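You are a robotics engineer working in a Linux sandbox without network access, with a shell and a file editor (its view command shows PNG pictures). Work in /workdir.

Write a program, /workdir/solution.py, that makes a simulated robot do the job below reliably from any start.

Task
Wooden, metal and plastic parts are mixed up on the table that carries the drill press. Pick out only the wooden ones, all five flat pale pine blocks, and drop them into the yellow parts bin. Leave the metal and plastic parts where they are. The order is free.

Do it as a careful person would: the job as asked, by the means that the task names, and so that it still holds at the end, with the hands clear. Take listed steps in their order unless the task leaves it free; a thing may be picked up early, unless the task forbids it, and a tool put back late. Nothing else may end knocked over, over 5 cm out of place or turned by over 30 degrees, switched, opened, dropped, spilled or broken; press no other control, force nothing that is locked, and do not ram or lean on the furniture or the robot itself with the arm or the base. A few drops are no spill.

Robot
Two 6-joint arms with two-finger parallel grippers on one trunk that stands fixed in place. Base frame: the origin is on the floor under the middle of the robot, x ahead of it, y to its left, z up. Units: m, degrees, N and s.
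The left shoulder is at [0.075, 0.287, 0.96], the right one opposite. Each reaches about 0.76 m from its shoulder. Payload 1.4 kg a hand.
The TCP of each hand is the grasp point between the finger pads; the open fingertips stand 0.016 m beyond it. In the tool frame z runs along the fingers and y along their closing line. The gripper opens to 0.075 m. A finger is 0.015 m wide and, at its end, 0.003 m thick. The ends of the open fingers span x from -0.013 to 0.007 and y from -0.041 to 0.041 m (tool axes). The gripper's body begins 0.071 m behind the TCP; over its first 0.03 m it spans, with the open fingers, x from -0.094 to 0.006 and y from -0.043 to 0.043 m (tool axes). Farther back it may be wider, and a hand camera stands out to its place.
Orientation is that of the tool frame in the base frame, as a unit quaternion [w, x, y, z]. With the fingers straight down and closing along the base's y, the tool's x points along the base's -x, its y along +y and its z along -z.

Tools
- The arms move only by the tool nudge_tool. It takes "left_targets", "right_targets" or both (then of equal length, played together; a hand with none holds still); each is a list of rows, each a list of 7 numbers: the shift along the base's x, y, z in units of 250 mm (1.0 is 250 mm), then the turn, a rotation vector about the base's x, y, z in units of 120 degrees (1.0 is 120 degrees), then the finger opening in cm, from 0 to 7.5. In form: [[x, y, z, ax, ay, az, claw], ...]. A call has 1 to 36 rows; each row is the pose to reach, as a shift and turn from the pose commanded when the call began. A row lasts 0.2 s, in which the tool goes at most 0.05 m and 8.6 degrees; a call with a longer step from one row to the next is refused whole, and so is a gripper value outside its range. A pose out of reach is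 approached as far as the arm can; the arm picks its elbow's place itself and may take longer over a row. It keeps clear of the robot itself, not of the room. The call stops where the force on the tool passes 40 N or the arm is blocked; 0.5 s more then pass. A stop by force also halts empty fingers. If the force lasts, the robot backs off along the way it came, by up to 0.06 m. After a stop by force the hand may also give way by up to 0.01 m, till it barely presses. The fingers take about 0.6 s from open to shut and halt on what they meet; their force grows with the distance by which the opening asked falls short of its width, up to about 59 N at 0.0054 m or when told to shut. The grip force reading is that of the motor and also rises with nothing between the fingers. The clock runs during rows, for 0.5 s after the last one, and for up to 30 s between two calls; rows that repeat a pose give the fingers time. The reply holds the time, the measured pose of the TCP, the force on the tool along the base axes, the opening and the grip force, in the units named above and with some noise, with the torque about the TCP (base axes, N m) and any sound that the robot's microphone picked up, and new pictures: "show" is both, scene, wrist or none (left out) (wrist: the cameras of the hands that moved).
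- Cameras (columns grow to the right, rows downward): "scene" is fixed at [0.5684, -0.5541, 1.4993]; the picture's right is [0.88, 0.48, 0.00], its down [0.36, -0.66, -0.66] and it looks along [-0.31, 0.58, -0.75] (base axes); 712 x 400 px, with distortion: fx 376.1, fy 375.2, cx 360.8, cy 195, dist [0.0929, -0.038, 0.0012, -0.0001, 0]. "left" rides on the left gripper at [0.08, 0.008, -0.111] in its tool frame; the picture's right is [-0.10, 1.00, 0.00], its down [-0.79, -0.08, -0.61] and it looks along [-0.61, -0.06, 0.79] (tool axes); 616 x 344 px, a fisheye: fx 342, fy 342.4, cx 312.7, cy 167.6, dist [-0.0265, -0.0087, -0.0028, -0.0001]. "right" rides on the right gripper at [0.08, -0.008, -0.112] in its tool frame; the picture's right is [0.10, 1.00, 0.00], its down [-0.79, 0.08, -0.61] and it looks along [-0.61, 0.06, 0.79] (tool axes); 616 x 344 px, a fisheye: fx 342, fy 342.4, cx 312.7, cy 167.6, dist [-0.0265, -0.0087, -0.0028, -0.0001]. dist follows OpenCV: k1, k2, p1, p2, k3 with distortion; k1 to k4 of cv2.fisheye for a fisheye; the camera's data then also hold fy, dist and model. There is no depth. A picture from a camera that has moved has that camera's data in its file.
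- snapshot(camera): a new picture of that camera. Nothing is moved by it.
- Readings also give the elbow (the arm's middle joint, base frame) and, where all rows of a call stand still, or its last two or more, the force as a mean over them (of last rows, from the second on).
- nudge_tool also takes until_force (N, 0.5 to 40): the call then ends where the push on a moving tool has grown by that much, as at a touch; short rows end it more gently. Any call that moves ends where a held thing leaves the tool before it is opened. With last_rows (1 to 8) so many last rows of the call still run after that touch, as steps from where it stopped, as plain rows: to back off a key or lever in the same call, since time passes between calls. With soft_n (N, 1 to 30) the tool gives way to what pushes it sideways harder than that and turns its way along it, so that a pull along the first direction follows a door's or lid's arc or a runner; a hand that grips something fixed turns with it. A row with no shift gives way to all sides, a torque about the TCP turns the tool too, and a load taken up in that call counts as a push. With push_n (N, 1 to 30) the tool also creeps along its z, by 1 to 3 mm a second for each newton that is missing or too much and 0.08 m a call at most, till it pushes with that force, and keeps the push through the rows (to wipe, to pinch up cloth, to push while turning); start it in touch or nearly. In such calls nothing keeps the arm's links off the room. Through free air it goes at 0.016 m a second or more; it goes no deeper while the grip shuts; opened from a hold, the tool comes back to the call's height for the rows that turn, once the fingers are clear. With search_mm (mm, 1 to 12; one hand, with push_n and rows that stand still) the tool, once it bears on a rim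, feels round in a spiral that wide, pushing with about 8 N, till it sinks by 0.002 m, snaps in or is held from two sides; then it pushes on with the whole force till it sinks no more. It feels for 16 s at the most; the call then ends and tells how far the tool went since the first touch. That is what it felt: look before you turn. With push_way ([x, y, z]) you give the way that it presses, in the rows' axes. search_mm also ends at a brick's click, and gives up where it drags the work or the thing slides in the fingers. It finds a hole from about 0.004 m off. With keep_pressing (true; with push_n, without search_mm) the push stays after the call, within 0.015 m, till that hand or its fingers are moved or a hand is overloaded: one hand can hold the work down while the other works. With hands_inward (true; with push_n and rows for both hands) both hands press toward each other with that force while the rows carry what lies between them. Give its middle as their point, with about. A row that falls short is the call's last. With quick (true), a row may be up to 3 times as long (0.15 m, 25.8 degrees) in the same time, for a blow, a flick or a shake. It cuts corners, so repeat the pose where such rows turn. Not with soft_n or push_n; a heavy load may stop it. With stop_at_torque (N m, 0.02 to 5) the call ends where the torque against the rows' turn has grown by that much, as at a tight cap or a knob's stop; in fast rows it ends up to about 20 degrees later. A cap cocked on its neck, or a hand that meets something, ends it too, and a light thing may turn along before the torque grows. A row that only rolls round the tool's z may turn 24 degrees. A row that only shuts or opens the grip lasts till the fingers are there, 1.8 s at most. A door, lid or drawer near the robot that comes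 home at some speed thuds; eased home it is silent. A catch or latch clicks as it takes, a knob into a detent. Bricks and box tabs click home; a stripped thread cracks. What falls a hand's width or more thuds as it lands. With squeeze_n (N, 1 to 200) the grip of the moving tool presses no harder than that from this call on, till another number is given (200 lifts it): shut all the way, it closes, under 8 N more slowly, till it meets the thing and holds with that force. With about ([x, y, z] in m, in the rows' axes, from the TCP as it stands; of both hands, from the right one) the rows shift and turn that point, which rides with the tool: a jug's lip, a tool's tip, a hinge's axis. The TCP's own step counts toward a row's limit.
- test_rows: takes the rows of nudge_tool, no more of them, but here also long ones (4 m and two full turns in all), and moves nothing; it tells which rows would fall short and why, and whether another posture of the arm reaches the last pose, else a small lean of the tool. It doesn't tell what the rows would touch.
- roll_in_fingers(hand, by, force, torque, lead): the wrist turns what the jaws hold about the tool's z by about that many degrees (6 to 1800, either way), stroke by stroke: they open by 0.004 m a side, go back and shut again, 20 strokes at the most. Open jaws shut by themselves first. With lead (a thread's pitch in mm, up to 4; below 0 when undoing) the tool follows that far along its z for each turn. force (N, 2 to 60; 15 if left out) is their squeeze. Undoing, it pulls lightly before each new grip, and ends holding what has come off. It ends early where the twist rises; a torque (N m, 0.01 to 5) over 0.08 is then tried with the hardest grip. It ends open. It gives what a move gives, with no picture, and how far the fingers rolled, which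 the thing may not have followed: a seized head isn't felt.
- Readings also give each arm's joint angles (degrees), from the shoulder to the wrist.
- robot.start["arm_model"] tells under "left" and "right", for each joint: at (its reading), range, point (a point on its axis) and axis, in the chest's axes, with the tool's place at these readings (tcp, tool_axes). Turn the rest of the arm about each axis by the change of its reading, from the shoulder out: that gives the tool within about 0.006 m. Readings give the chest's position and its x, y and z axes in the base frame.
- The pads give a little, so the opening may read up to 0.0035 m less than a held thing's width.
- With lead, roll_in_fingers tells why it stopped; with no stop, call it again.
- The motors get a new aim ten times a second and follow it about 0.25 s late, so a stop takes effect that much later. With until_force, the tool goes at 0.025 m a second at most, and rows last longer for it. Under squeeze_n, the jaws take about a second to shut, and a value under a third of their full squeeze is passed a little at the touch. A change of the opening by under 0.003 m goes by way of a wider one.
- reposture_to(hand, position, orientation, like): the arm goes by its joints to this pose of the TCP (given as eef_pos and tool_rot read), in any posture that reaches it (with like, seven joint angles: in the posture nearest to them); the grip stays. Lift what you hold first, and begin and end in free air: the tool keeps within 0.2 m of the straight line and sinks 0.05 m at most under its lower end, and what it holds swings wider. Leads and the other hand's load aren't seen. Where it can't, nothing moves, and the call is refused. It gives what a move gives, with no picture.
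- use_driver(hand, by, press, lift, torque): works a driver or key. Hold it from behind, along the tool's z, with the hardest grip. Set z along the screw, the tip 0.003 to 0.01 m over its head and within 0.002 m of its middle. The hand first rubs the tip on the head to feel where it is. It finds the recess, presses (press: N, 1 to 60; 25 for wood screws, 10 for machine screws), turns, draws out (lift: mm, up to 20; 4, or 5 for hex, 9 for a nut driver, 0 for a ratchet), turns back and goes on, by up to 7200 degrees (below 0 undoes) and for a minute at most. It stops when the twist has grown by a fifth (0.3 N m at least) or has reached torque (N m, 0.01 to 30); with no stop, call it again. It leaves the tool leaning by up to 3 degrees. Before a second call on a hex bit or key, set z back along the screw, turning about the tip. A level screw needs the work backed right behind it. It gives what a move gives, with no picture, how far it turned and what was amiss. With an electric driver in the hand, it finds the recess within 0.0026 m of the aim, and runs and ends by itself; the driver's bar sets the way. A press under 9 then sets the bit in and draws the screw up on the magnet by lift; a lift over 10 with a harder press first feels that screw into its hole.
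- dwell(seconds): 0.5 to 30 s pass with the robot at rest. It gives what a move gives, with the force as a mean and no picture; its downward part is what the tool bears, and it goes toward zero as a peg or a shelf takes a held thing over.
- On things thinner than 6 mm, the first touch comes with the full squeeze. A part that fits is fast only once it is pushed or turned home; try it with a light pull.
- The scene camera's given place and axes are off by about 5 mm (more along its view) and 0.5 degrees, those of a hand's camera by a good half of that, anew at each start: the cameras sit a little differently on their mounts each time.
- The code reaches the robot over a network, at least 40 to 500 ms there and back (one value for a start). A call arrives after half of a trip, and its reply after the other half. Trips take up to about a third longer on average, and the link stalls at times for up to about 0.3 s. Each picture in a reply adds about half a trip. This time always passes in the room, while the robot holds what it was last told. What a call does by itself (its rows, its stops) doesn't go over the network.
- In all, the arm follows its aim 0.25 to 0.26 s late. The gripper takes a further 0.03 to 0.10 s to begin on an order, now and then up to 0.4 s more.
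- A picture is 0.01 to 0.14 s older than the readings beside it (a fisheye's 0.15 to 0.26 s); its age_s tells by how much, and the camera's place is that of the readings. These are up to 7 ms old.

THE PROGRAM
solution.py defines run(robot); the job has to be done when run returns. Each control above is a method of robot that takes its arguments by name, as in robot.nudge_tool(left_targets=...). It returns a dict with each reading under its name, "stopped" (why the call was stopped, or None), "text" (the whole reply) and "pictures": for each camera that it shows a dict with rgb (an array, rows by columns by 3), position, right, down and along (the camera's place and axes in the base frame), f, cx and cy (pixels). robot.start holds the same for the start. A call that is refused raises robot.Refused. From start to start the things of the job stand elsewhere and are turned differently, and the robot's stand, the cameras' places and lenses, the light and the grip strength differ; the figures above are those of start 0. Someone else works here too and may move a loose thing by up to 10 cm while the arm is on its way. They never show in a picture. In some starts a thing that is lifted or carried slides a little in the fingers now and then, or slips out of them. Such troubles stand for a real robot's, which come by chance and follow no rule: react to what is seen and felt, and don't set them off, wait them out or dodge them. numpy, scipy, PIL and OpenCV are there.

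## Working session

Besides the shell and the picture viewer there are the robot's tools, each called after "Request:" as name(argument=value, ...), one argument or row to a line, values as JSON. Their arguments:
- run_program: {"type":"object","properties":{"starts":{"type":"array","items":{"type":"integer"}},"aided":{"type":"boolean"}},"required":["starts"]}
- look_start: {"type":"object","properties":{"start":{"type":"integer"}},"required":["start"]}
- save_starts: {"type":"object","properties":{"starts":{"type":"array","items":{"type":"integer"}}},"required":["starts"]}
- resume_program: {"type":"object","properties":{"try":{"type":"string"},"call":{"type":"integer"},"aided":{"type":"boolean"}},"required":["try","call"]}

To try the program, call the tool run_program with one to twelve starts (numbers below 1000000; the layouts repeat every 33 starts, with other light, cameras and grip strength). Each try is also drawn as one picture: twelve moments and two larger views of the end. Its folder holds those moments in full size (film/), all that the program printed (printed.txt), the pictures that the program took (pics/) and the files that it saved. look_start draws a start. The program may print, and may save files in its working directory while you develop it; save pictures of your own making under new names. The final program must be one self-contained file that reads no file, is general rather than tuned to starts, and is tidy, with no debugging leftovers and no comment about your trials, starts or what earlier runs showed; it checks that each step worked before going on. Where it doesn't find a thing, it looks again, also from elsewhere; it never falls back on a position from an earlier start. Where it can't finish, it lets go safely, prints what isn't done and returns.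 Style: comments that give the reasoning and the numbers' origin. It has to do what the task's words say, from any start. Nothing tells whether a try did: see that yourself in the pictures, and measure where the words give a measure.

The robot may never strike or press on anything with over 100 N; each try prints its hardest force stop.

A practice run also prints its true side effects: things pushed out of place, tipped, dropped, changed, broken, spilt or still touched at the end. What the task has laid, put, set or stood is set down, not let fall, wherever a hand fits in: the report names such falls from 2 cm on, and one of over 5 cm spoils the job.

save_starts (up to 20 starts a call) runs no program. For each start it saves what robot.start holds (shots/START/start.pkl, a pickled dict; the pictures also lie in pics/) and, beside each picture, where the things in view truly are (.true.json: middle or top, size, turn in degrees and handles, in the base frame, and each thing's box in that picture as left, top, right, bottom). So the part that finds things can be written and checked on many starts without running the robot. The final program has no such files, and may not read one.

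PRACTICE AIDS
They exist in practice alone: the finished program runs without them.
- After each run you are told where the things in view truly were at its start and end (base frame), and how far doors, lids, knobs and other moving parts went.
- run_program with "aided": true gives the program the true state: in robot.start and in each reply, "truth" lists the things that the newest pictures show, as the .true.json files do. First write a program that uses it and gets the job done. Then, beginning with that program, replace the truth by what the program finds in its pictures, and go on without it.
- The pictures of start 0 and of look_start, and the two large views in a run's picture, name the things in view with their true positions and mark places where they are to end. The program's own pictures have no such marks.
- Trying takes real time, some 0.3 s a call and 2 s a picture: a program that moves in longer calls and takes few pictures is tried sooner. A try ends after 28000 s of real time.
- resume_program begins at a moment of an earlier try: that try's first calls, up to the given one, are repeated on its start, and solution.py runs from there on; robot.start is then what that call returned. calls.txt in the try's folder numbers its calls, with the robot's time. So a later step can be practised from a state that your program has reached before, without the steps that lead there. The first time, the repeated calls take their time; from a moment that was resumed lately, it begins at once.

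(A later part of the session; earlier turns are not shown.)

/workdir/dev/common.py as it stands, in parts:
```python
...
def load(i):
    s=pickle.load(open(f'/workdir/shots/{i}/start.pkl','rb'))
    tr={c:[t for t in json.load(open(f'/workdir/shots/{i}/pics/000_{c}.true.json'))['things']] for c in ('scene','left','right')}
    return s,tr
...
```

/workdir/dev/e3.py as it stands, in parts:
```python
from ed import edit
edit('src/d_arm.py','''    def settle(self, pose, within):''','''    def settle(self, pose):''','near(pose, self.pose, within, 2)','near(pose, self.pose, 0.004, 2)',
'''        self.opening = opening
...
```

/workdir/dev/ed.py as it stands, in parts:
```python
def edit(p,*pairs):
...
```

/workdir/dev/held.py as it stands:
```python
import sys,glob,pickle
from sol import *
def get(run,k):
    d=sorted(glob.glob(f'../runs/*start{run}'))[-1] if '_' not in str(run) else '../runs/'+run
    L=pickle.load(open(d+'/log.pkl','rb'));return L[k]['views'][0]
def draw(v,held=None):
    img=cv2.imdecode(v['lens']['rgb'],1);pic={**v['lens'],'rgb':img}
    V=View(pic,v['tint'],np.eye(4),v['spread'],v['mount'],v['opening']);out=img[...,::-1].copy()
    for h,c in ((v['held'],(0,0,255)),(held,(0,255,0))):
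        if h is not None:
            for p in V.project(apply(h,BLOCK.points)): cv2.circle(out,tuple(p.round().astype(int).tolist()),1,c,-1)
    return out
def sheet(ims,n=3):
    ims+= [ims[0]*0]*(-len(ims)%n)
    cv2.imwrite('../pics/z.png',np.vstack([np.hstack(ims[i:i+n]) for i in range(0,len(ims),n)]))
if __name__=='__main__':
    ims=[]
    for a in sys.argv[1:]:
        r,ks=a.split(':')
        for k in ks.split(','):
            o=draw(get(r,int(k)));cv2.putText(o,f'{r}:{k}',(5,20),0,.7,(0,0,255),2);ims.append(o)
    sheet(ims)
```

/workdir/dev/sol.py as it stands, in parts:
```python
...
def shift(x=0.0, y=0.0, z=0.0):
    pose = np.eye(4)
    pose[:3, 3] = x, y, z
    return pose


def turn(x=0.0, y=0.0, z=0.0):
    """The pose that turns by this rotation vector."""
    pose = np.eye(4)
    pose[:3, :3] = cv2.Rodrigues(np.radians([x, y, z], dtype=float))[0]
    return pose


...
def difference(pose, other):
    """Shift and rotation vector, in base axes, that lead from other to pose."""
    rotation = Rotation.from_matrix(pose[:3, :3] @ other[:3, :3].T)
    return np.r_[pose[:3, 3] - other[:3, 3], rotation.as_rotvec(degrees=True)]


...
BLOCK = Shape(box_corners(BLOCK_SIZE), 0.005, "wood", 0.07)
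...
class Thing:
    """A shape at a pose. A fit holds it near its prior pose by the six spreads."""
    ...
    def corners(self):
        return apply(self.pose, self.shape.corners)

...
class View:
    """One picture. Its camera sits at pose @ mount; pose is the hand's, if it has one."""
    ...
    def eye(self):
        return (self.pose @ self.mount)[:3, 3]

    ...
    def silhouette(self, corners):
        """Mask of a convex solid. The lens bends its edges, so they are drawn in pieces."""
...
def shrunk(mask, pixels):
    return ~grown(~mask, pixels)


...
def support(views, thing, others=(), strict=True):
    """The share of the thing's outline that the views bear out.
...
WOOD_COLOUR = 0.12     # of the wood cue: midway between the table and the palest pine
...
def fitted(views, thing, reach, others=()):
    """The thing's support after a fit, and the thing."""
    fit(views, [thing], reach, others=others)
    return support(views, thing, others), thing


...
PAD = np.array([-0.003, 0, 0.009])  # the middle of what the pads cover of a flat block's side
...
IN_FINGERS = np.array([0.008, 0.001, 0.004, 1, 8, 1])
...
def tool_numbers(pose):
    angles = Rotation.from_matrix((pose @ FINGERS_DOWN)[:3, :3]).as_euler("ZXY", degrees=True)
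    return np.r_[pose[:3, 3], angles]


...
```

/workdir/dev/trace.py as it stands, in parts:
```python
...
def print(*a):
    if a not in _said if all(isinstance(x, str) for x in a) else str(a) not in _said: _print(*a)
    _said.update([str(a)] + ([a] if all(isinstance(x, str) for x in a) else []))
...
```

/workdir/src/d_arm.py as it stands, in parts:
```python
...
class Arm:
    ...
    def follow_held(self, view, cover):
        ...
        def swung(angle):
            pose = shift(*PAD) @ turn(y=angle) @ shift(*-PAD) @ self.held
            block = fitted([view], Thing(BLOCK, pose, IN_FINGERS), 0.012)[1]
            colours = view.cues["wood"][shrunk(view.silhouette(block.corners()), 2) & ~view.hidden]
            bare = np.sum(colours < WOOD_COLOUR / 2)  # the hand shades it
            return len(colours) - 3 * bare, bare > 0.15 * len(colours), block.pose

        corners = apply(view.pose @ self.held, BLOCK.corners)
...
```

View /workdir/pics/z.png

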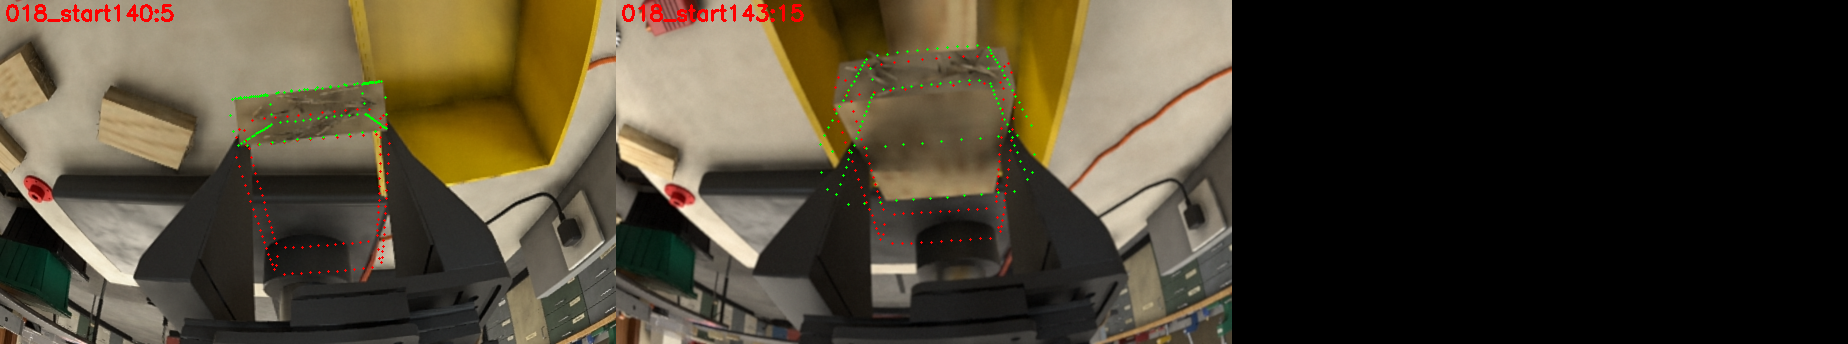

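```bash
cd /workdir && cat src/c_world.py
```

```text
# ------------------------------------------------------------ what lies where

PART_HEIGHT = 0.018    # of the tallest metal or plastic part
BIN_FLOOR = 0.004      # over the table
SAME_PLACE = 0.02, 10  # a block that is found within this distance and angle has not moved
WOOD_COLOUR = 0.12     # of the wood cue: midway between the table and the palest pine
MOSTLY_WOOD = 0.75     # of a block's place; the rest allows for shade and glare
BIN_MATCH = 0.8        # of bin_overlap(), which is 0.85 or more for a bin in its right place
KNOWN_PLACE = spreads(level=0.003, yaw=1.5)  # how well one look places a thing
# Points across a block's middle plane, 5 mm in from its sides.
BLOCK_CORE = np.array([[x, y, 0] for x in np.linspace(-0.04, 0.04, 7)
                       for y in np.linspace(-0.025, 0.025, 5)])

# Opposite corners of boxes, from the middle of the press's base (x toward its column): its
# table with all above it, the table's bracket and the column. Measured, and 10 mm added.
PRESS_OVERHEAD = [((-0.245, -0.140, 0.265), (0.020, 0.140, 0.9)),
                  ((-0.020, -0.060, 0.230), (0.200, 0.060, 0.9)),
                  ((0.070, -0.065, 0.000), (0.200, 0.065, 0.9))]
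# The bin's walls and lip, from its middle; thickened outward so that nothing fits through them.
BIN_WALLS = [((-0.13, 0.066, -0.045), (0.10, 0.090, 0.045)),
             ((-0.13, -0.090, -0.045), (0.10, -0.066, 0.045)),
             ((-0.13, -0.090, -0.045), (-0.106, 0.090, 0.045)),
             ((0.103, -0.090, -0.045), (0.12, 0.090, 0.006))]


def box_between(pose, corner, opposite):
    return pose @ shift(*np.add(corner, opposite) / 2), np.subtract(opposite, corner)


def collides(pose, things):
    """Whether a block at this pose would be inside one of the things."""
    core = apply(pose, BLOCK_CORE)
    return any((thing.depth(core) > 0).any() for thing in things)


def steep(view, points):
    """Whether the view looks down on the points by 22 degrees at least; flatter views mislead."""
    sight = view.eye - points
    return length(sight[..., :2]) < 2.5 * sight[..., 2]


def wood_share(views, pose, cover=None):
    """The share of a block's place that looks like wood in the best view; NaN if unseen."""
    core = apply(pose, BLOCK_CORE)
    shares = []
    for view in views:
        colours = view.sample(view.cues["wood"], view.project(core))
        shown = np.isfinite(colours) & steep(view, core)
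        if cover is not None:
            shown &= ~cover.crossed(view.eye, core)
        if shown.mean() > 1 / 3:
            shares.append(np.mean(colours[shown] > WOOD_COLOUR))
    return max(shares, default=np.nan)


def own_wood(view, pose, others):
    """The share of a block's silhouette that is wood of no other thing, less the bare ground."""
    whole = shrunk(view.silhouette(apply(pose, BLOCK.corners)), 1)
    explained = grown(view.silhouettes(other.corners() for other in others), 2)
    votes = np.clip(view.cues["wood"] / 0.04 - 2, -1.5, 1)
    return votes[whole & ~explained & ~view.hidden].sum() / (whole.sum() + 200)


def bin_overlap(views, pose):
    """How well a bin at this pose covers just what is yellow, from 0 to 1; NaN if too little shows.

    Wood, which may lie in it, does not count. A glimpse is enough to confirm its
    place, but may be all shade, so it takes three times as much to deny it.
    """
    both = either = 0
    for view in views:
        covered = view.silhouettes(apply(pose, piece.corners) for piece in BIN.pieces)
        yellow = grown(shrunk(view.is_yellow, 2), 2)
        counted = ~view.hidden & (view.cues["wood"] < WOOD_COLOUR)
        if not view.on_hand:
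            # Here the arms and the press may hide a part of it, and the room has its own yellow.
            counted &= yellow & view.silhouette(apply(pose, box_corners(BIN_SIZE + [0.2, 0.2, 0])))
        both += np.sum(counted & covered & yellow)
        either += np.sum(counted & (covered | yellow))
    glimpse = 2400 if views[0].on_hand else 700  # pixels; a tenth of the bin in a good view
    return both / either if either > glimpse * (1 if both > BIN_MATCH * either else 3) else np.nan


def resting_poses():
    """The ways in which a block can rest over the origin: on an edge, or flat on another."""
    tilts = [turn(x=angle) for angle in (10, 20, 30, 45, 60, 75, 90)]
    tilts += [turn(y=angle) for angle in (8, 16, 25, 40, 55, 70, 90)]
    poses = np.array([turn(z=yaw) @ tilt for yaw in range(0, 360, 12) for tilt in tilts])
    poses = raised(poses, -apply(poses, BLOCK.corners)[..., 2].min(axis=1))
    return np.r_[poses, [shift(z=1.5 * BLOCK_SIZE[2]) @ turn(z=yaw) for yaw in range(0, 180, 12)]]


def fitted(views, thing, reach, others=()):
    """The thing's support after a fit, and the thing."""
    fit(views, [thing], reach, others=others)
    return support(views, thing, others), thing


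def first(option):
    return option[0]


class Workplace:
    """The table's height and the things on it, as last seen."""

    def __init__(self):
        self.table = self.bin = self.press = None
        self.bin_is_sure = True  # whether it was in its place when that was last in view
        self.blocks = []  # those outside the bin
        self.seen = []    # those of them that the last look showed
        self.binned = []  # the poses, in the bin's frame, of those that were laid in it
        self.parts = []   # the metal and plastic parts, as boxes (pose, size)
        self.ground = np.empty((0, 2))  # points on which something has been seen to stand

    @property
    def things(self):
        return self.blocks + [thing for thing in (self.bin, self.press) if thing is not None]

    def find_table(self, views):
        """Take the table's height from the bin, seen by several cameras."""
        grid = table_grid(0.01)

        def agreement(height):
            masks = np.array([np.nan_to_num(view.from_above(view.is_yellow, grid, height)) > 0.5
                              for view in views]).sum(axis=0)
            return np.sum(masks * (masks - 1)) / (masks.sum() + 1)

        middle = max(np.arange(0.55, 0.95, 0.01), key=agreement)
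        found = find_rectangles(views, BIN, middle - BIN_SIZE[2] / 2, 0.007)
        best, most = None, 0.5
        for (_, pose), end in itertools.product(found[:2], (0, 180)):
            thing = Thing(BIN, pose @ turn(z=end), spreads(0.05, 0.05, yaw=30))
            for reach in (0.06, 0.015):
                fit(views, [thing], reach, move_views=True)
            if (score := support(views, thing)) > most:
                best, most = (thing, [view.pose for view in views]), score
            for view in views:
                view.pose = view.prior
        if best is not None:
            self.bin = best[0]
            self.table = self.bin.pose[2, 3] - BIN_SIZE[2] / 2
            for view, pose in zip(views, best[1]):
                view.pose = pose

    def find_press(self, views):
        """Find the press by its dark base, whose long side faces the robot.

        Its own table hides much of it, so it is enough that this side and the
        free end are both seen: a dark corner with the pale table all round it.
        """
        found = find_rectangles(views, PRESS_BASE, self.table, 0.007, self.bin,
                                yaws=np.arange(75, 106, 5))
        most = 3
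        for _, pose in found[:12]:
            press = Thing(PRESS_BASE, pose, ON_TABLE)
            fit(views, [press], 0.02, others=[self.bin])
            side = end = 0
            for view in views:
                points, normals, edges, _ = view.find_edges(press, [self.bin], 0.004)
                x, y, _ = press.local(points[np.abs(view.misses(points, normals, edges)) < 2]).T
                side += np.sum(y > PRESS_BASE_SIZE[1] / 2 - 0.001)
                end += np.sum(x < 0.001 - PRESS_BASE_SIZE[0] / 2)
            if min(side, end) > most:
                self.press, most = press, min(side, end)

    def find_parts(self, view):
        """Renew the boxes round the other small things, as far as the view shows them.

        They are red or full of corners. The table is plain, and its edges are straight.
        """
        cell, height = 0.002, self.table + PART_HEIGHT / 2
        grid = table_grid(cell)
        known = view.silhouettes(thing.corners() for thing in self.things)
        paleness, red, known = (view.from_above(image, grid, height)
                                for image in (view.paleness, shrunk(view.is_red, 2), known))
        corners = np.sqrt(np.abs(cv2.cornerMinEigenVal(np.nan_to_num(paleness), 5)))
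        below = length(grid - view.eye[:2]) < 1.7 * (view.eye[2] - height)  # by 30 degrees or more
        shown = below & shrunk(known < 0.5, 4)
        busy = shown & ((corners > 0.045) | (red > 0.5))
        busy = grown(shrunk(grown(busy, 3), 7), 4)  # joins the specks and wipes out thin lines
        surely_shown = shrunk(shown, 10)
        self.parts = [(pose, size) for pose, size in self.parts if not
                      surely_shown[tuple(((pose[:2, 3] - grid[0, 0]) / cell).astype(int))]]
        for contour in cv2.findContours(busy.astype(np.uint8), cv2.RETR_EXTERNAL,
                                        cv2.CHAIN_APPROX_NONE)[0]:
            middle, size, yaw = cv2.minAreaRect(
                grid[contour[:, 0, 1], contour[:, 0, 0]].astype(np.float32))
            pose = shift(*middle, height) @ turn(z=yaw)
            # No part is as long as a block, and a small patch may be a piece of a part only.
            if max(size) < 0.085 and all(apart(pose, other) > 0.02 for other, _ in self.parts):
                self.parts.append((pose, np.r_[np.maximum(size, 0.036), PART_HEIGHT]))

    def block_guesses(self, views, least_score, layer=0):
        """Rough poses of blocks that lie flat on the table, or on so many others."""
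        found = find_rectangles(views, BLOCK, self.table + layer * BLOCK_SIZE[2], 0.003, self.bin)
        return [pose for score, pose in found[:30]
                if score > least_score and not collides(pose, [self.bin])
                and wood_share(views, pose, self.bin) > MOSTLY_WOOD]

    def tumbled_guesses(self, view):
        """Poses other than flat on the table, for each patch of wood that no flat block explains.

        The picture is laid on a level plane, and each resting pose is scored by the
        wood that its shadow on that plane covers, less the bare ground.
        """
        cell, height = 0.003, self.table + BLOCK_SIZE[2]
        half, play = 28, 8  # in cells: half of the longest shadow, and how far it is shifted
        grid = table_grid(cell)
        known = [self.bin] + [block for block in self.blocks if self.lies_flat(block.pose)]
        known = grown(view.silhouettes(thing.corners() for thing in known), 2)
        votes = np.where(known, 0, np.clip(view.cues["wood"] / 0.08 - 1, -1, 1))
        votes = np.nan_to_num(view.from_above(votes, grid, height))
        _, _, patches, middles = cv2.connectedComponentsWithStats(np.uint8(shrunk(votes > 0, 3)))
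        guesses = []
        for area, (column, row) in zip(patches[1:, cv2.CC_STAT_AREA], middles[1:].astype(int)):
            middle = np.r_[grid[row, column], height]
            # From a quarter of a block's end face to nearly three blocks in a heap.
            if not (0.0003 < area * cell ** 2 < 0.015 and steep(view, middle)):
                continue
            side = 2 * (half + play) + 1
            patch = np.pad(votes, half + play)[row:row + side, column:column + side]
            options = []
            for pose in raised(resting_poses(), self.table):
                scale = (view.eye[2] - pose[2, 3]) / (view.eye[2] - height)
                pose[:3, 3] = view.eye + scale * (middle - view.eye)
                rays = apply(pose, BLOCK.corners) - view.eye
                corners = view.eye + rays * (height - view.eye[2]) / rays[:, 2:] - middle
                outline = cv2.convexHull(np.int32(corners[:, 1::-1] / cell + half + 0.5))
                shadow = cv2.fillConvexPoly(np.zeros((2 * half + 1,) * 2, np.float32), outline, 1)
                _, score, _, at = cv2.minMaxLoc(cv2.matchTemplate(patch, shadow, cv2.TM_CCORR))
                options.append((score, shift(*scale * cell * (np.array(at[::-1]) - play)) @ pose))
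            guesses += [pose for _, pose in sorted(options, key=first)[-12:]]
        return guesses

    def in_press(self, pose):
        """Whether the pose is in the press's base or behind its middle, where the column shines."""
        press, place = self.press, pose[:3, 3]
        return press is not None and (press.depth(place) > 0 or press.local(place)[1] < 0)

    def lies_flat(self, pose, layer=0):
        """Whether a block lies flat on the table, or on so many others, to within 5 mm."""
        heights = np.sort(apply(pose, BLOCK.corners)[:, 2]) - self.table
        return np.abs(heights - np.repeat([layer, layer + 1], 4) * BLOCK_SIZE[2]).max() < 0.005

    def laid_flat(self, pose, layer=0):
        height = self.table + (layer + 0.5) * BLOCK_SIZE[2]
        return Thing(BLOCK, shift(*pose[:2, 3], height) @ turn(z=heading(pose)), ON_TABLE)

    def anchored(self, pose):
        """A block at this pose, tied to what it rests on, and to its old place if still there."""
        if self.lies_flat(pose, layer=1):
            return self.laid_flat(pose, layer=1)
        if not self.lies_flat(pose):
            # Unless it lies on top of another thing, its lowest corner is on the table.
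            gap = apply(pose, BLOCK.corners)[:, 2].min() - self.table
            if gap > 0.012:
                return Thing(BLOCK, pose, TUMBLED)
            return Thing(BLOCK, pose, LEANING, raised(pose, -gap))
        block = self.laid_flat(pose)
        for known, end in itertools.product(self.blocks, (0, 180)):
            pose = block.pose @ turn(z=end)
            if self.lies_flat(known.pose) and near(pose, known.pose, *SAME_PLACE):
                return Thing(BLOCK, pose, KNOWN_PLACE, self.laid_flat(known.pose).pose)
        return block

    def align(self, views):
        """Correct the cameras' poses by the bin and the blocks that are plain to see."""
        plain = [self.bin]
        tumbled = [block for block in self.blocks if not self.lies_flat(block.pose)]
        for pose in self.block_guesses(views, 0.5):
            if not collides(pose, plain + tumbled):
                plain.append(self.anchored(pose))
        fit(views, plain, 0.012, move_views=True)

    def follow_bin(self, views):
        """Take the bin's new place if the views speak clearly for another one.

        Its two long sides alone, a third of the outline, don't tell where it is. A small
        change is rather an error of the camera's pose, so the bin stays tied then.
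        """
        def merit(thing):
            overlap, way = bin_overlap(views, thing.pose), apart(thing.pose, self.bin.pose)
            borne_out = support(views, thing, self.blocks, strict=False)
            plausible = overlap > BIN_MATCH and (borne_out > 0.4 or way < SAME_PLACE[0])
            return overlap + borne_out / 3 - way if plausible else 0

        yaws = heading(self.bin.pose) + np.arange(-45, 46, 7.5)
        guesses = [pose for _, pose in find_rectangles(views, BIN, self.table, 0.007, yaws=yaws)]
        found = max((fitted(views, Thing(BIN, pose, ON_TABLE), 0.03, self.blocks)[1]
                     for pose in [self.bin.pose] + guesses[:3]), key=merit)
        if merit(found) > merit(self.bin) + 0.05:
            if near(found.pose, self.bin.prior, *SAME_PLACE):
                found.prior, found.spread = self.bin.prior, KNOWN_PLACE
            self.bin = found
            for view in views:
                view.pose = view.prior
            self.align(views)

    def watch_bin(self, view):
        """Follow the bin in the scene camera's view, where it has moved by more than that errs."""
        known = self.bin
        self.follow_bin([view])
        if near(self.bin.pose, known.pose, 0.015, 5):
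            self.bin = known

    def find_blocks(self, views, tumbled):
        """The blocks that the views show outside the bin.

        Blocks that lie end to end can look like one in between, and a block's end
        like its side. So the places where blocks were seen before count double, and
        their rivals half. A pose that is free to tilt fits more easily and counts less.
        """
        flat = [block for block in self.blocks if self.lies_flat(block.pose)]
        odd = [block.pose for block in self.blocks if block not in flat]
        guesses = [(pose, ON_TABLE, 1) for pose in self.block_guesses(views, 0.2)]
        if tumbled or odd:
            guesses += [(pose, TUMBLED, 0.75) for pose in odd + self.tumbled_guesses(views[0])]
            guesses += [(pose, ON_TABLE, 1) for pose in self.block_guesses(views, 0.2, layer=1)
                        if collides(raised(pose, -BLOCK_SIZE[2]), flat)]
        guesses = [(block.pose, KNOWN_PLACE, 2) for block in flat] + [
            (pose, spread, weight / (1 + collides(pose, flat))) for pose, spread, weight in guesses]
        options = []
        for pose, spread, weight in guesses:
            others = [self.bin] + [block for block in self.blocks if not collides(pose, [block])]
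            score, block = fitted(views, Thing(BLOCK, pose, spread), 0.008, others)
            options.append((weight * score, block.pose))
        taken = [self.bin]
        for score, pose in sorted(options, key=first, reverse=True):
            # One end of a block alone, a fifth of its outline, is not enough.
            if score < 0.22 or self.in_press(pose) or collides(pose, taken):
                continue
            others = taken + [block for block in flat if not collides(pose, [block])]
            if (wood_share(views, pose, self.bin) > MOSTLY_WOOD
                    and any(own_wood(view, pose, others) > 0.1 for view in views)):
                taken.append(self.anchored(pose))
        return taken[1:]

    def update(self, views, tumbled=False):
        """Bring all up to date, the cameras' poses too. With tumbled, blocks may lie any way."""
        self.bin = Thing(BIN, self.bin.pose, KNOWN_PLACE)
        self.align(views)
        self.follow_bin(views)
        if (overlap := bin_overlap(views, self.bin.pose)) > BIN_MATCH or overlap < 0.5:
            self.bin_is_sure = overlap > BIN_MATCH
        self.seen = self.find_blocks(views, tumbled)
        fit(views, self.seen + [self.bin], 0.004, move_views=True)
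        # A block that was not seen is kept, unless its place shows something else.
        self.blocks = self.seen + [block for block in self.blocks
                                   if not collides(block.pose, self.seen + [self.bin])
                                   and not wood_share(views, block.pose, self.bin) < 0.6]
        if self.press is None and len(views) == 1:
            self.find_press(views)
        for view in views:
            if view.on_hand:
                self.find_parts(view)
        self.ground = np.vstack([self.ground] + [thing.corners()[:, :2] for thing in self.things])

    def lies_in_bin(self, view, pose):
        """Whether wood shows in the bin right under where a block left the hand; it is noted."""
        below = raised(pose, min(0, self.bin.pose[2, 3] - pose[2, 3]))
        if self.bin.depth(below[:3, 3]) > 0 and wood_share([view], below) > 0.5:
            self.binned.append(np.linalg.inv(self.bin.pose) @ below)
            return True
        return False

    def has_fallen_into_bin(self, view, pose):
        """Whether a block lost at this pose shows in the bin, if only as wood that is new there."""
        new = view.cues["wood"] > WOOD_COLOUR
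        for old in self.binned:
            pile = self.bin.pose @ shift(*old[:2, 3], -0.015) @ turn(z=heading(old))
            new &= ~view.silhouette(apply(pile, box_corners(BLOCK_SIZE + [0.01, 0.01, 0.04])))
        spots = np.array(list(itertools.product(np.arange(-0.095, 0.09, 0.005),
                                                np.arange(-0.06, 0.061, 0.005), [0])))
        spots = spots[view.sample(new, view.project(apply(self.bin.pose, spots))) > 0.5]
        if len(spots) * 0.005 ** 2 < 0.1 * BLOCK_SIZE[0] * BLOCK_SIZE[1]:
            return self.lies_in_bin(view, pose)
        self.binned.append(shift(*spots.mean(axis=0)))
        return True

    def free_blocks(self):
        """The blocks on which no other one lies."""
        return [block for block in self.blocks if not collides(
            raised(block.pose, BLOCK_SIZE[2]), [other for other in self.blocks
                                                if other.pose[2, 3] > block.pose[2, 3] + 0.003])]

    def inside_table(self, poses):
        """How far the poses lie inside the area that is known to be table."""
        borders = ConvexHull(self.ground).equations
        return -(poses[..., :2, 3] @ borders[:, :2].T + borders[:, 2]).max(axis=-1)

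    def boxes(self, without=None):
        """All that stands on the table, as boxes. Without the bin means: within its walls."""
        solids = [thing for thing in self.things if thing is not without]
        boxes = self.parts + [(thing.pose, thing.shape.size) for thing in solids]
        if self.press is not None:
            boxes += [box_between(self.press.pose, *ends) for ends in PRESS_OVERHEAD]
        if without is self.bin:
            boxes += [box_between(self.bin.pose, *ends) for ends in BIN_WALLS]
        return boxes
```

```bash
cd /workdir/dev && export OPENBLAS_NUM_THREADS=1 && cat > t_h4.py <<'E'
import pickle,glob,sys
from sol import *
import held as hd
from rep import world,log
np.set_printoptions(precision=0,suppress=True,linewidth=200)
H=pickle.load(open('held.pkl','rb'));ims=[];last=None
for run,k,v,prev in H:
    if (run,k) not in [('018_start140',5),('018_start140',17),('018_start143',15),('018_start143',14),('018_start143',16)]: continue
    V=View({**v['lens'],'rgb':cv2.imdecode(v['lens']['rgb'],1)},v['tint'],v['prior'],v['spread'],v['mount'],v['opening'])
    tool=V.pose; V.pose=np.eye(4); h=v['held']
    print(run,k,h[:3,3]*1e3,round(np.degrees(np.arctan(h[2,0]/h[0,0]))),tool_numbers(tool)[3:])
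    for angle in range(-100,101,10):
        pose = shift(*PAD) @ turn(y=angle) @ shift(*-PAD) @ h
        s,block = fitted([V], Thing(BLOCK, pose, IN_FINGERS), 0.012)
        colours = V.cues["wood"][shrunk(V.silhouette(block.corners()), 2) & ~V.hidden]
        bare = np.sum(colours < WOOD_COLOUR / 2)
        d=difference(block.pose,h)*[1e3,1e3,1e3,1,1,1]
        print('  ',angle,f'sup {s:.2f} {support([V],block,strict=False):.2f} n {len(colours)} bare {bare/len(colours):.2f} score {len(colours)-3*bare}',d[[0,2,4]], f'sink {1e3*((tool@h)[2,3]-(tool@pose)[2,3]):.0f}')
E
python t_h4.py; python held.py 143:13,14,15,16,17 140:17
```

```text
018_start140 5 [-24.   0.   9.] -1 [  8.  -0. -12.]
   -100 sup 0.10 0.23 n 21571 bare 0.69 score -23372 [ 34. -22. -97.] sink -16
   -90 sup 0.15 0.23 n 21573 bare 0.70 score -23448 [ 29. -24. -90.] sink -16
   -80 sup 0.15 0.22 n 21483 bare 0.70 score -23538 [ 21. -23. -77.] sink -17
   -70 sup 0.15 0.20 n 21524 bare 0.70 score -23497 [ 15. -22. -66.] sink -17
   -60 sup 0.20 0.23 n 21679 bare 0.69 score -23342 [ 11. -22. -53.] sink -16
   -50 sup 0.20 0.23 n 21711 bare 0.69 score -23310 [  7. -18. -44.] sink -14
   -40 sup 0.20 0.23 n 21736 bare 0.69 score -23285 [  5. -15. -37.] sink -12
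   -30 sup 0.20 0.23 n 21753 bare 0.69 score -23268 [  4. -10. -29.] sink -10
   -20 sup 0.23 0.27 n 21747 bare 0.69 score -23274 [  3.  -7. -24.] sink -7
   -10 sup 0.22 0.25 n 21729 bare 0.69 score -23076 [  1.  -4. -14.] sink -3
   0 sup 0.17 0.23 n 20359 bare 0.67 score -20417 [-0.  0.  1.] sink 0
   10 sup 0.13 0.22 n 18629 bare 0.64 score -17143 [-0.  5.  8.] sink 4
   20 sup 0.13 0.22 n 16816 bare 0.60 score -13451 [ 1.  9. 16.] sink 7
   30 sup 0.03 0.17 n 14622 bare 0.54 score -9066 [ 5. 11. 27.] sink 11
   40 sup 0.12 0.18 n 13241 bare 0.49 score -6307 [ 7. 14. 32.] sink 14
   50 sup 0.00 0.00 n 6259 bare 0.62 score -5312 [ 8. 16. 50.] sink 17
   60 sup 0.00 0.00 n 6356 bare 0.74 score -7744 [11. 18. 60.] sink 20
   70 sup 0.23 0.57 n 7849 bare 0.16 score 4075 [30. 21. 65.] sink 22
   80 sup 0.17 0.53 n 7835 bare 0.16 score 4055 [29. 21. 65.] sink 23
   90 sup 0.00 0.28 n 9985 bare 0.39 score -1565 [25. 19. 72.] sink 24
   100 sup 0.00 0.18 n 18226 bare 0.50 score -9299 [33. 18. 98.] sink 25
018_start140 17 [-21.   1.  17.] -5 [144.  17.   8.]
   -100 sup 0.00 0.00 n 17728 bare 0.73 score -21224 [  13.  -26. -100.] sink -27
   -90 sup 0.00 0.00 n 18717 bare 0.69 score -20235 [ 10. -25. -90.] sink -25
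   -80 sup 0.00 0.10 n 24194 bare 0.54 score -14773 [ 19. -25. -72.] sink -23
   -70 sup 0.00 0.09 n 23593 bare 0.55 score -15362 [ 13. -23. -63.] sink -21
   -60 sup 0.00 0.12 n 24601 bare 0.53 score -14507 [ 13. -19. -57.] sink -18
   -50 sup 0.00 0.11 n 25528 bare 0.52 score -13976 [ 12. -16. -48.] sink -15
   -40 sup 0.00 0.12 n 26014 bare 0.51 score -13835 [ 12. -12. -40.] sink -12
   -30 sup 0.00 0.11 n 25622 bare 0.51 score -13918 [  9.  -9. -32.] sink -9
   -20 sup 0.00 0.12 n 22558 bare 0.55 score -14993 [  0.  -8. -15.] sink -6
   -10 sup 0.00 0.12 n 21148 bare 0.53 score -12173 [-0. -4. -7.] sink -3
   0 sup 0.00 0.12 n 19987 bare 0.50 score -10124 [ 0. -0. -1.] sink 0
   10 sup 0.00 0.22 n 19686 bare 0.40 score -3921 [ 9.  6. 10.] sink 3
   20 sup 0.00 0.18 n 17362 bare 0.42 score -4454 [ 3.  8. 13.] sink 5
   30 sup 0.00 0.12 n 16141 bare 0.36 score -1298 [ 7. 12. 20.] sink 6
   40 sup 0.00 0.08 n 11294 bare 0.27 score 2240 [11. 12. 38.] sink 8
   50 sup 0.00 0.03 n 8853 bare 0.16 score 4479 [15. 12. 46.] sink 8
   60 sup 0.00 0.38 n 7338 bare 0.04 score 6519 [19. 14. 52.] sink 9
   70 sup 0.53 0.72 n 14528 bare 0.15 score 7817 [33. 18. 83.] sink 8
   80 sup 0.57 0.72 n 14973 bare 0.18 score 6975 [33. 16. 83.] sink 7
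   90 sup 0.50 0.68 n 15715 bare 0.21 score 5611 [33. 13. 85.] sink 6
   100 sup 0.25 0.45 n 20004 bare 0.38 score -2874 [27.  6. 98.] sink 4
018_start143 14 [-6. -0.  8.] -17 [-94.  -1. -23.]
   -100 sup 0.18 0.30 n 22107 bare 0.02 score 20610 [ 12.  -0. -96.] sink 1
   -90 sup 0.22 0.32 n 22088 bare 0.02 score 20576 [ 10.   1. -95.] sink 0
   -80 sup 0.07 0.17 n 24517 bare 0.10 score 17092 [  3.  -2. -80.] sink -0
   -70 sup 0.14 0.20 n 25052 bare 0.12 score 16364 [ -0.  -2. -71.] sink -0
   -60 sup 0.11 0.20 n 25473 bare 0.12 score 16140 [ -3.  -2. -61.] sink -1
   -50 sup 0.13 0.20 n 25736 bare 0.12 score 16403 [ -4.  -2. -50.] sink -1
   -40 sup 0.52 0.52 n 24394 bare 0.02 score 22936 [ -1.  -5. -11.] sink -1
   -30 sup 0.52 0.52 n 24499 bare 0.02 score 23041 [ -1.  -6. -10.] sink -1
   -20 sup 0.52 0.52 n 24445 bare 0.02 score 22987 [ -1.  -6. -10.] sink -1
   -10 sup 0.48 0.50 n 24359 bare 0.02 score 22934 [-1. -6. -9.] sink -0
   0 sup 0.48 0.50 n 24339 bare 0.02 score 22914 [-1. -6. -9.] sink 0
   10 sup 0.30 0.40 n 21951 bare 0.01 score 21381 [ 0. -0.  0.] sink 0
   20 sup 0.30 0.40 n 21943 bare 0.01 score 21403 [ 0. -0.  0.] sink 1
   30 sup 0.00 0.08 n 13100 bare 0.01 score 12635 [ 1.  4. 24.] sink 1
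   40 sup 0.00 0.08 n 9752 bare 0.02 score 9056 [-6.  0. 46.] sink 2
   50 sup 0.00 0.08 n 11592 bare 0.02 score 10869 [-2.  2. 52.] sink 2
   60 sup 0.03 0.18 n 17837 bare 0.03 score 16406 [ 3.  2. 71.] sink 3
   70 sup 0.07 0.22 n 18051 bare 0.03 score 16578 [ 2.  3. 72.] sink 3
   80 sup 0.22 0.32 n 21794 bare 0.02 score 20336 [ 8.  4. 87.] sink 4
   90 sup 0.22 0.32 n 21800 bare 0.02 score 20321 [ 7.  5. 89.] sink 4
   100 sup 0.22 0.33 n 21834 bare 0.02 score 20307 [ 4.  7. 92.] sink 4
018_start143 15 [-1.  0. 14.] -26 [  7.   0. -17.]
   -100 sup 0.00 0.00 n 21634 bare 0.35 score -1079 [  -7.   -4. -100.] sink -6
   -90 sup 0.00 0.03 n 23974 bare 0.26 score 5569 [  0.  -3. -87.] sink -5
   -80 sup 0.00 0.02 n 24175 bare 0.26 score 5017 [ -3.  -2. -79.] sink -4
   -70 sup 0.00 0.02 n 24826 bare 0.28 score 4225 [ -6.  -1. -70.] sink -3
   -60 sup 0.00 0.05 n 25294 bare 0.27 score 4642 [ -6.  -1. -60.] sink -2
   -50 sup 0.00 0.05 n 24957 bare 0.26 score 5781 [ -7.  -1. -50.] sink -2
   -40 sup 0.00 0.08 n 24697 bare 0.24 score 7114 [ -6.  -0. -43.] sink -1
   -30 sup 0.00 0.18 n 24643 bare 0.17 score 12433 [ -3.  -4. -22.] sink -1
   -20 sup 0.30 0.42 n 20394 bare 0.00 score 20388 [-0.  0. -0.] sink -0
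   -10 sup 0.30 0.42 n 20389 bare 0.00 score 20383 [-0.  0. -0.] sink -0
   0 sup 0.30 0.42 n 20335 bare 0.00 score 20335 [-0.  0. -0.] sink 0
   10 sup 0.30 0.42 n 20351 bare 0.00 score 20351 [-0.  0. -0.] sink -0
   20 sup 0.08 0.27 n 14029 bare 0.02 score 13282 [-7. -3. 11.] sink -0
   30 sup 0.00 0.13 n 8095 bare 0.00 score 7996 [-4. -3. 36.] sink -1
   40 sup 0.00 0.13 n 10009 bare 0.01 score 9850 [ 1. -3. 41.] sink -1
   50 sup 0.00 0.13 n 12258 bare 0.01 score 11943 [ 6. -2. 47.] sink -2
   60 sup 0.00 0.00 n 17153 bare 0.21 score 6560 [ 3. -4. 60.] sink -3
   70 sup 0.00 0.07 n 21839 bare 0.15 score 12188 [14. -6. 73.] sink -4
   80 sup 0.00 0.03 n 23433 bare 0.23 score 7254 [ 7. -6. 82.] sink -5
   90 sup 0.00 0.03 n 24751 bare 0.26 score 5239 [ 4. -7. 90.] sink -6
   100 sup 0.00 0.02 n 25791 bare 0.27 score 5241 [  2.  -8. 100.] sink -6
```

```bash
cd /workdir/dev && export OPENBLAS_NUM_THREADS=1 && python - <<'E'
from ed import edit
edit('src/d_arm.py',
'''            bare = np.sum(colours < WOOD_COLOUR / 2)  # the hand shades it
            return len(colours) - 3 * bare, bare > 0.15 * len(colours), block.pose
''',
'''            bare = np.mean(np.r_[colours, 0] < WOOD_COLOUR / 2)  # half, as the hand shades it
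            return support([view], block, strict=False) - bare, bare > 0.15, block.pose
''')
E
cd .. && ./build.sh && cd dev && sed -i 's/if not s>.75 or .140. in run and k in(6,9):/if True:/' t_h3.py && python t_h3.py
```

```text
1901 dev/sol.py
018_start140 5 0.09 [34. 36. 63.] [ 0. 43.] -65
018_start140 17 1.00 [16.  0. 19.] [11. 48.] -85
018_start143 15 0.62 [-2.  6. 48.] [-8.  8.] -56
```

View /workdir/pics/z.png

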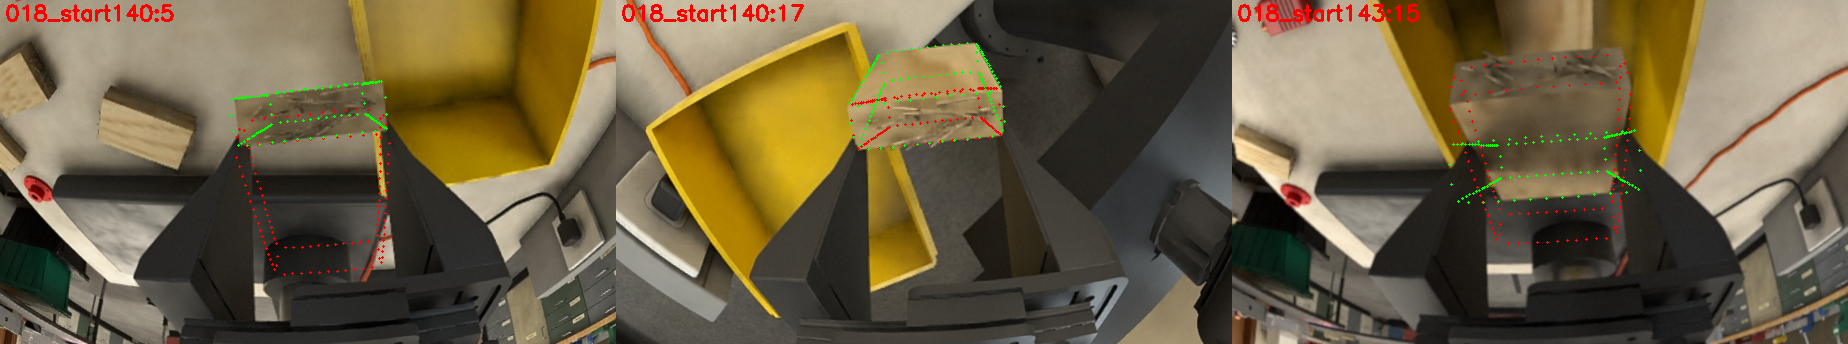

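```bash
cd /workdir/dev && export OPENBLAS_NUM_THREADS=1 && cat > t_h5.py <<'E'
import pickle,glob,sys
from sol import *
import held as hd
from rep import world,log
np.set_printoptions(precision=0,suppress=True,linewidth=200)
H=pickle.load(open('held.pkl','rb'));ims=[];last=None
for run,k,v,prev in H:
    if run!='018_start143' or k not in (14,15): continue
    V=View({**v['lens'],'rgb':cv2.imdecode(v['lens']['rgb'],1)},v['tint'],v['prior'],v['spread'],v['mount'],v['opening'])
    tool=V.pose; V.pose=np.eye(4); h=v['held'] if last is None else last
    print(run,k,h[:3,3]*1e3,round(np.degrees(np.arctan(h[2,0]/h[0,0]))),tool_numbers(tool)[3:])
    for angle in range(-100,101,10):
        pose = shift(*PAD) @ turn(y=angle) @ shift(*-PAD) @ h
        s,block = fitted([V], Thing(BLOCK, pose, IN_FINGERS), 0.012)
        colours = V.cues["wood"][shrunk(V.silhouette(block.corners()), 2) & ~V.hidden]
        bare = np.sum(colours < WOOD_COLOUR / 2)
        d=difference(block.pose,h)*[1e3,1e3,1e3,1,1,1]
        if angle==0 : nxt=block.pose
        if angle==0 or k==15 and angle in(10,20,30): ims.append(hd.draw(v,block.pose))
        if k==15: print('  ',angle,f'sup {s:.2f} {support([V],block,strict=False):.2f} n {len(colours)} bare {bare/len(colours):.2f} score {len(colours)-3*bare}',d[[0,2,4]], f'sink {1e3*((tool@h)[2,3]-(tool@pose)[2,3]):.0f}')
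    last=nxt
    if k==15: ims.append(cv2.cvtColor(np.uint8(np.clip(V.cues['wood']/0.45,0,1)*255),cv2.COLOR_GRAY2BGR))
hd.sheet(ims)
E
python t_h5.py
```

```text
018_start143 14 [-6. -0.  8.] -17 [-94.  -1. -23.]
018_start143 15 [-6. -0.  2.] -8 [  7.   0. -17.]
   -100 sup 0.00 0.28 n 20359 bare 0.04 score 17719 [  27.    4. -100.] sink 8
   -90 sup 0.00 0.10 n 22423 bare 0.14 score 13288 [ 23.   2. -93.] sink 6
   -80 sup 0.00 0.03 n 24556 bare 0.26 score 5629 [ 12.   3. -78.] sink 5
   -70 sup 0.00 0.03 n 26087 bare 0.27 score 4871 [ 11.   2. -69.] sink 4
   -60 sup 0.00 0.05 n 26593 bare 0.30 score 2632 [  6.   0. -61.] sink 3
   -50 sup 0.00 0.05 n 27034 bare 0.31 score 2296 [  3.  -0. -51.] sink 2
   -40 sup 0.00 0.05 n 27373 bare 0.30 score 2641 [  2.  -1. -39.] sink 1
   -30 sup 0.08 0.23 n 28627 bare 0.29 score 3817 [  4.  -6. -22.] sink 0
   -20 sup 0.10 0.25 n 27488 bare 0.25 score 6956 [  3.  -3. -12.] sink 0
   -10 sup 0.07 0.23 n 26263 bare 0.22 score 9046 [ 3. -1. -6.] sink -0
   0 sup 0.08 0.23 n 24948 bare 0.18 score 11625 [2. 1. 0.] sink 0
   10 sup 0.10 0.22 n 23824 bare 0.14 score 13999 [3. 4. 5.] sink 0
   20 sup 0.08 0.25 n 15491 bare 0.04 score 13811 [ 1.  5. 28.] sink 1
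   30 sup 0.07 0.25 n 13460 bare 0.04 score 12038 [-0.  5. 30.] sink 2
   40 sup 0.12 0.27 n 9991 bare 0.02 score 9298 [-4.  5. 34.] sink 2
   50 sup 0.12 0.31 n 6864 bare 0.01 score 6756 [-2.  6. 48.] sink 4
   60 sup 0.00 0.00 n 11577 bare 0.31 score 894 [-4.  6. 60.] sink 5
   70 sup 0.00 0.00 n 14845 bare 0.35 score -773 [-4.  8. 70.] sink 6
   80 sup 0.00 0.00 n 17620 bare 0.36 score -1415 [-4.  9. 80.] sink 7
   90 sup 0.00 0.00 n 19706 bare 0.35 score -967 [-4. 10. 90.] sink 9
   100 sup 0.00 0.03 n 22717 bare 0.23 score 7348 [  7.  12. 105.] sink 10
```

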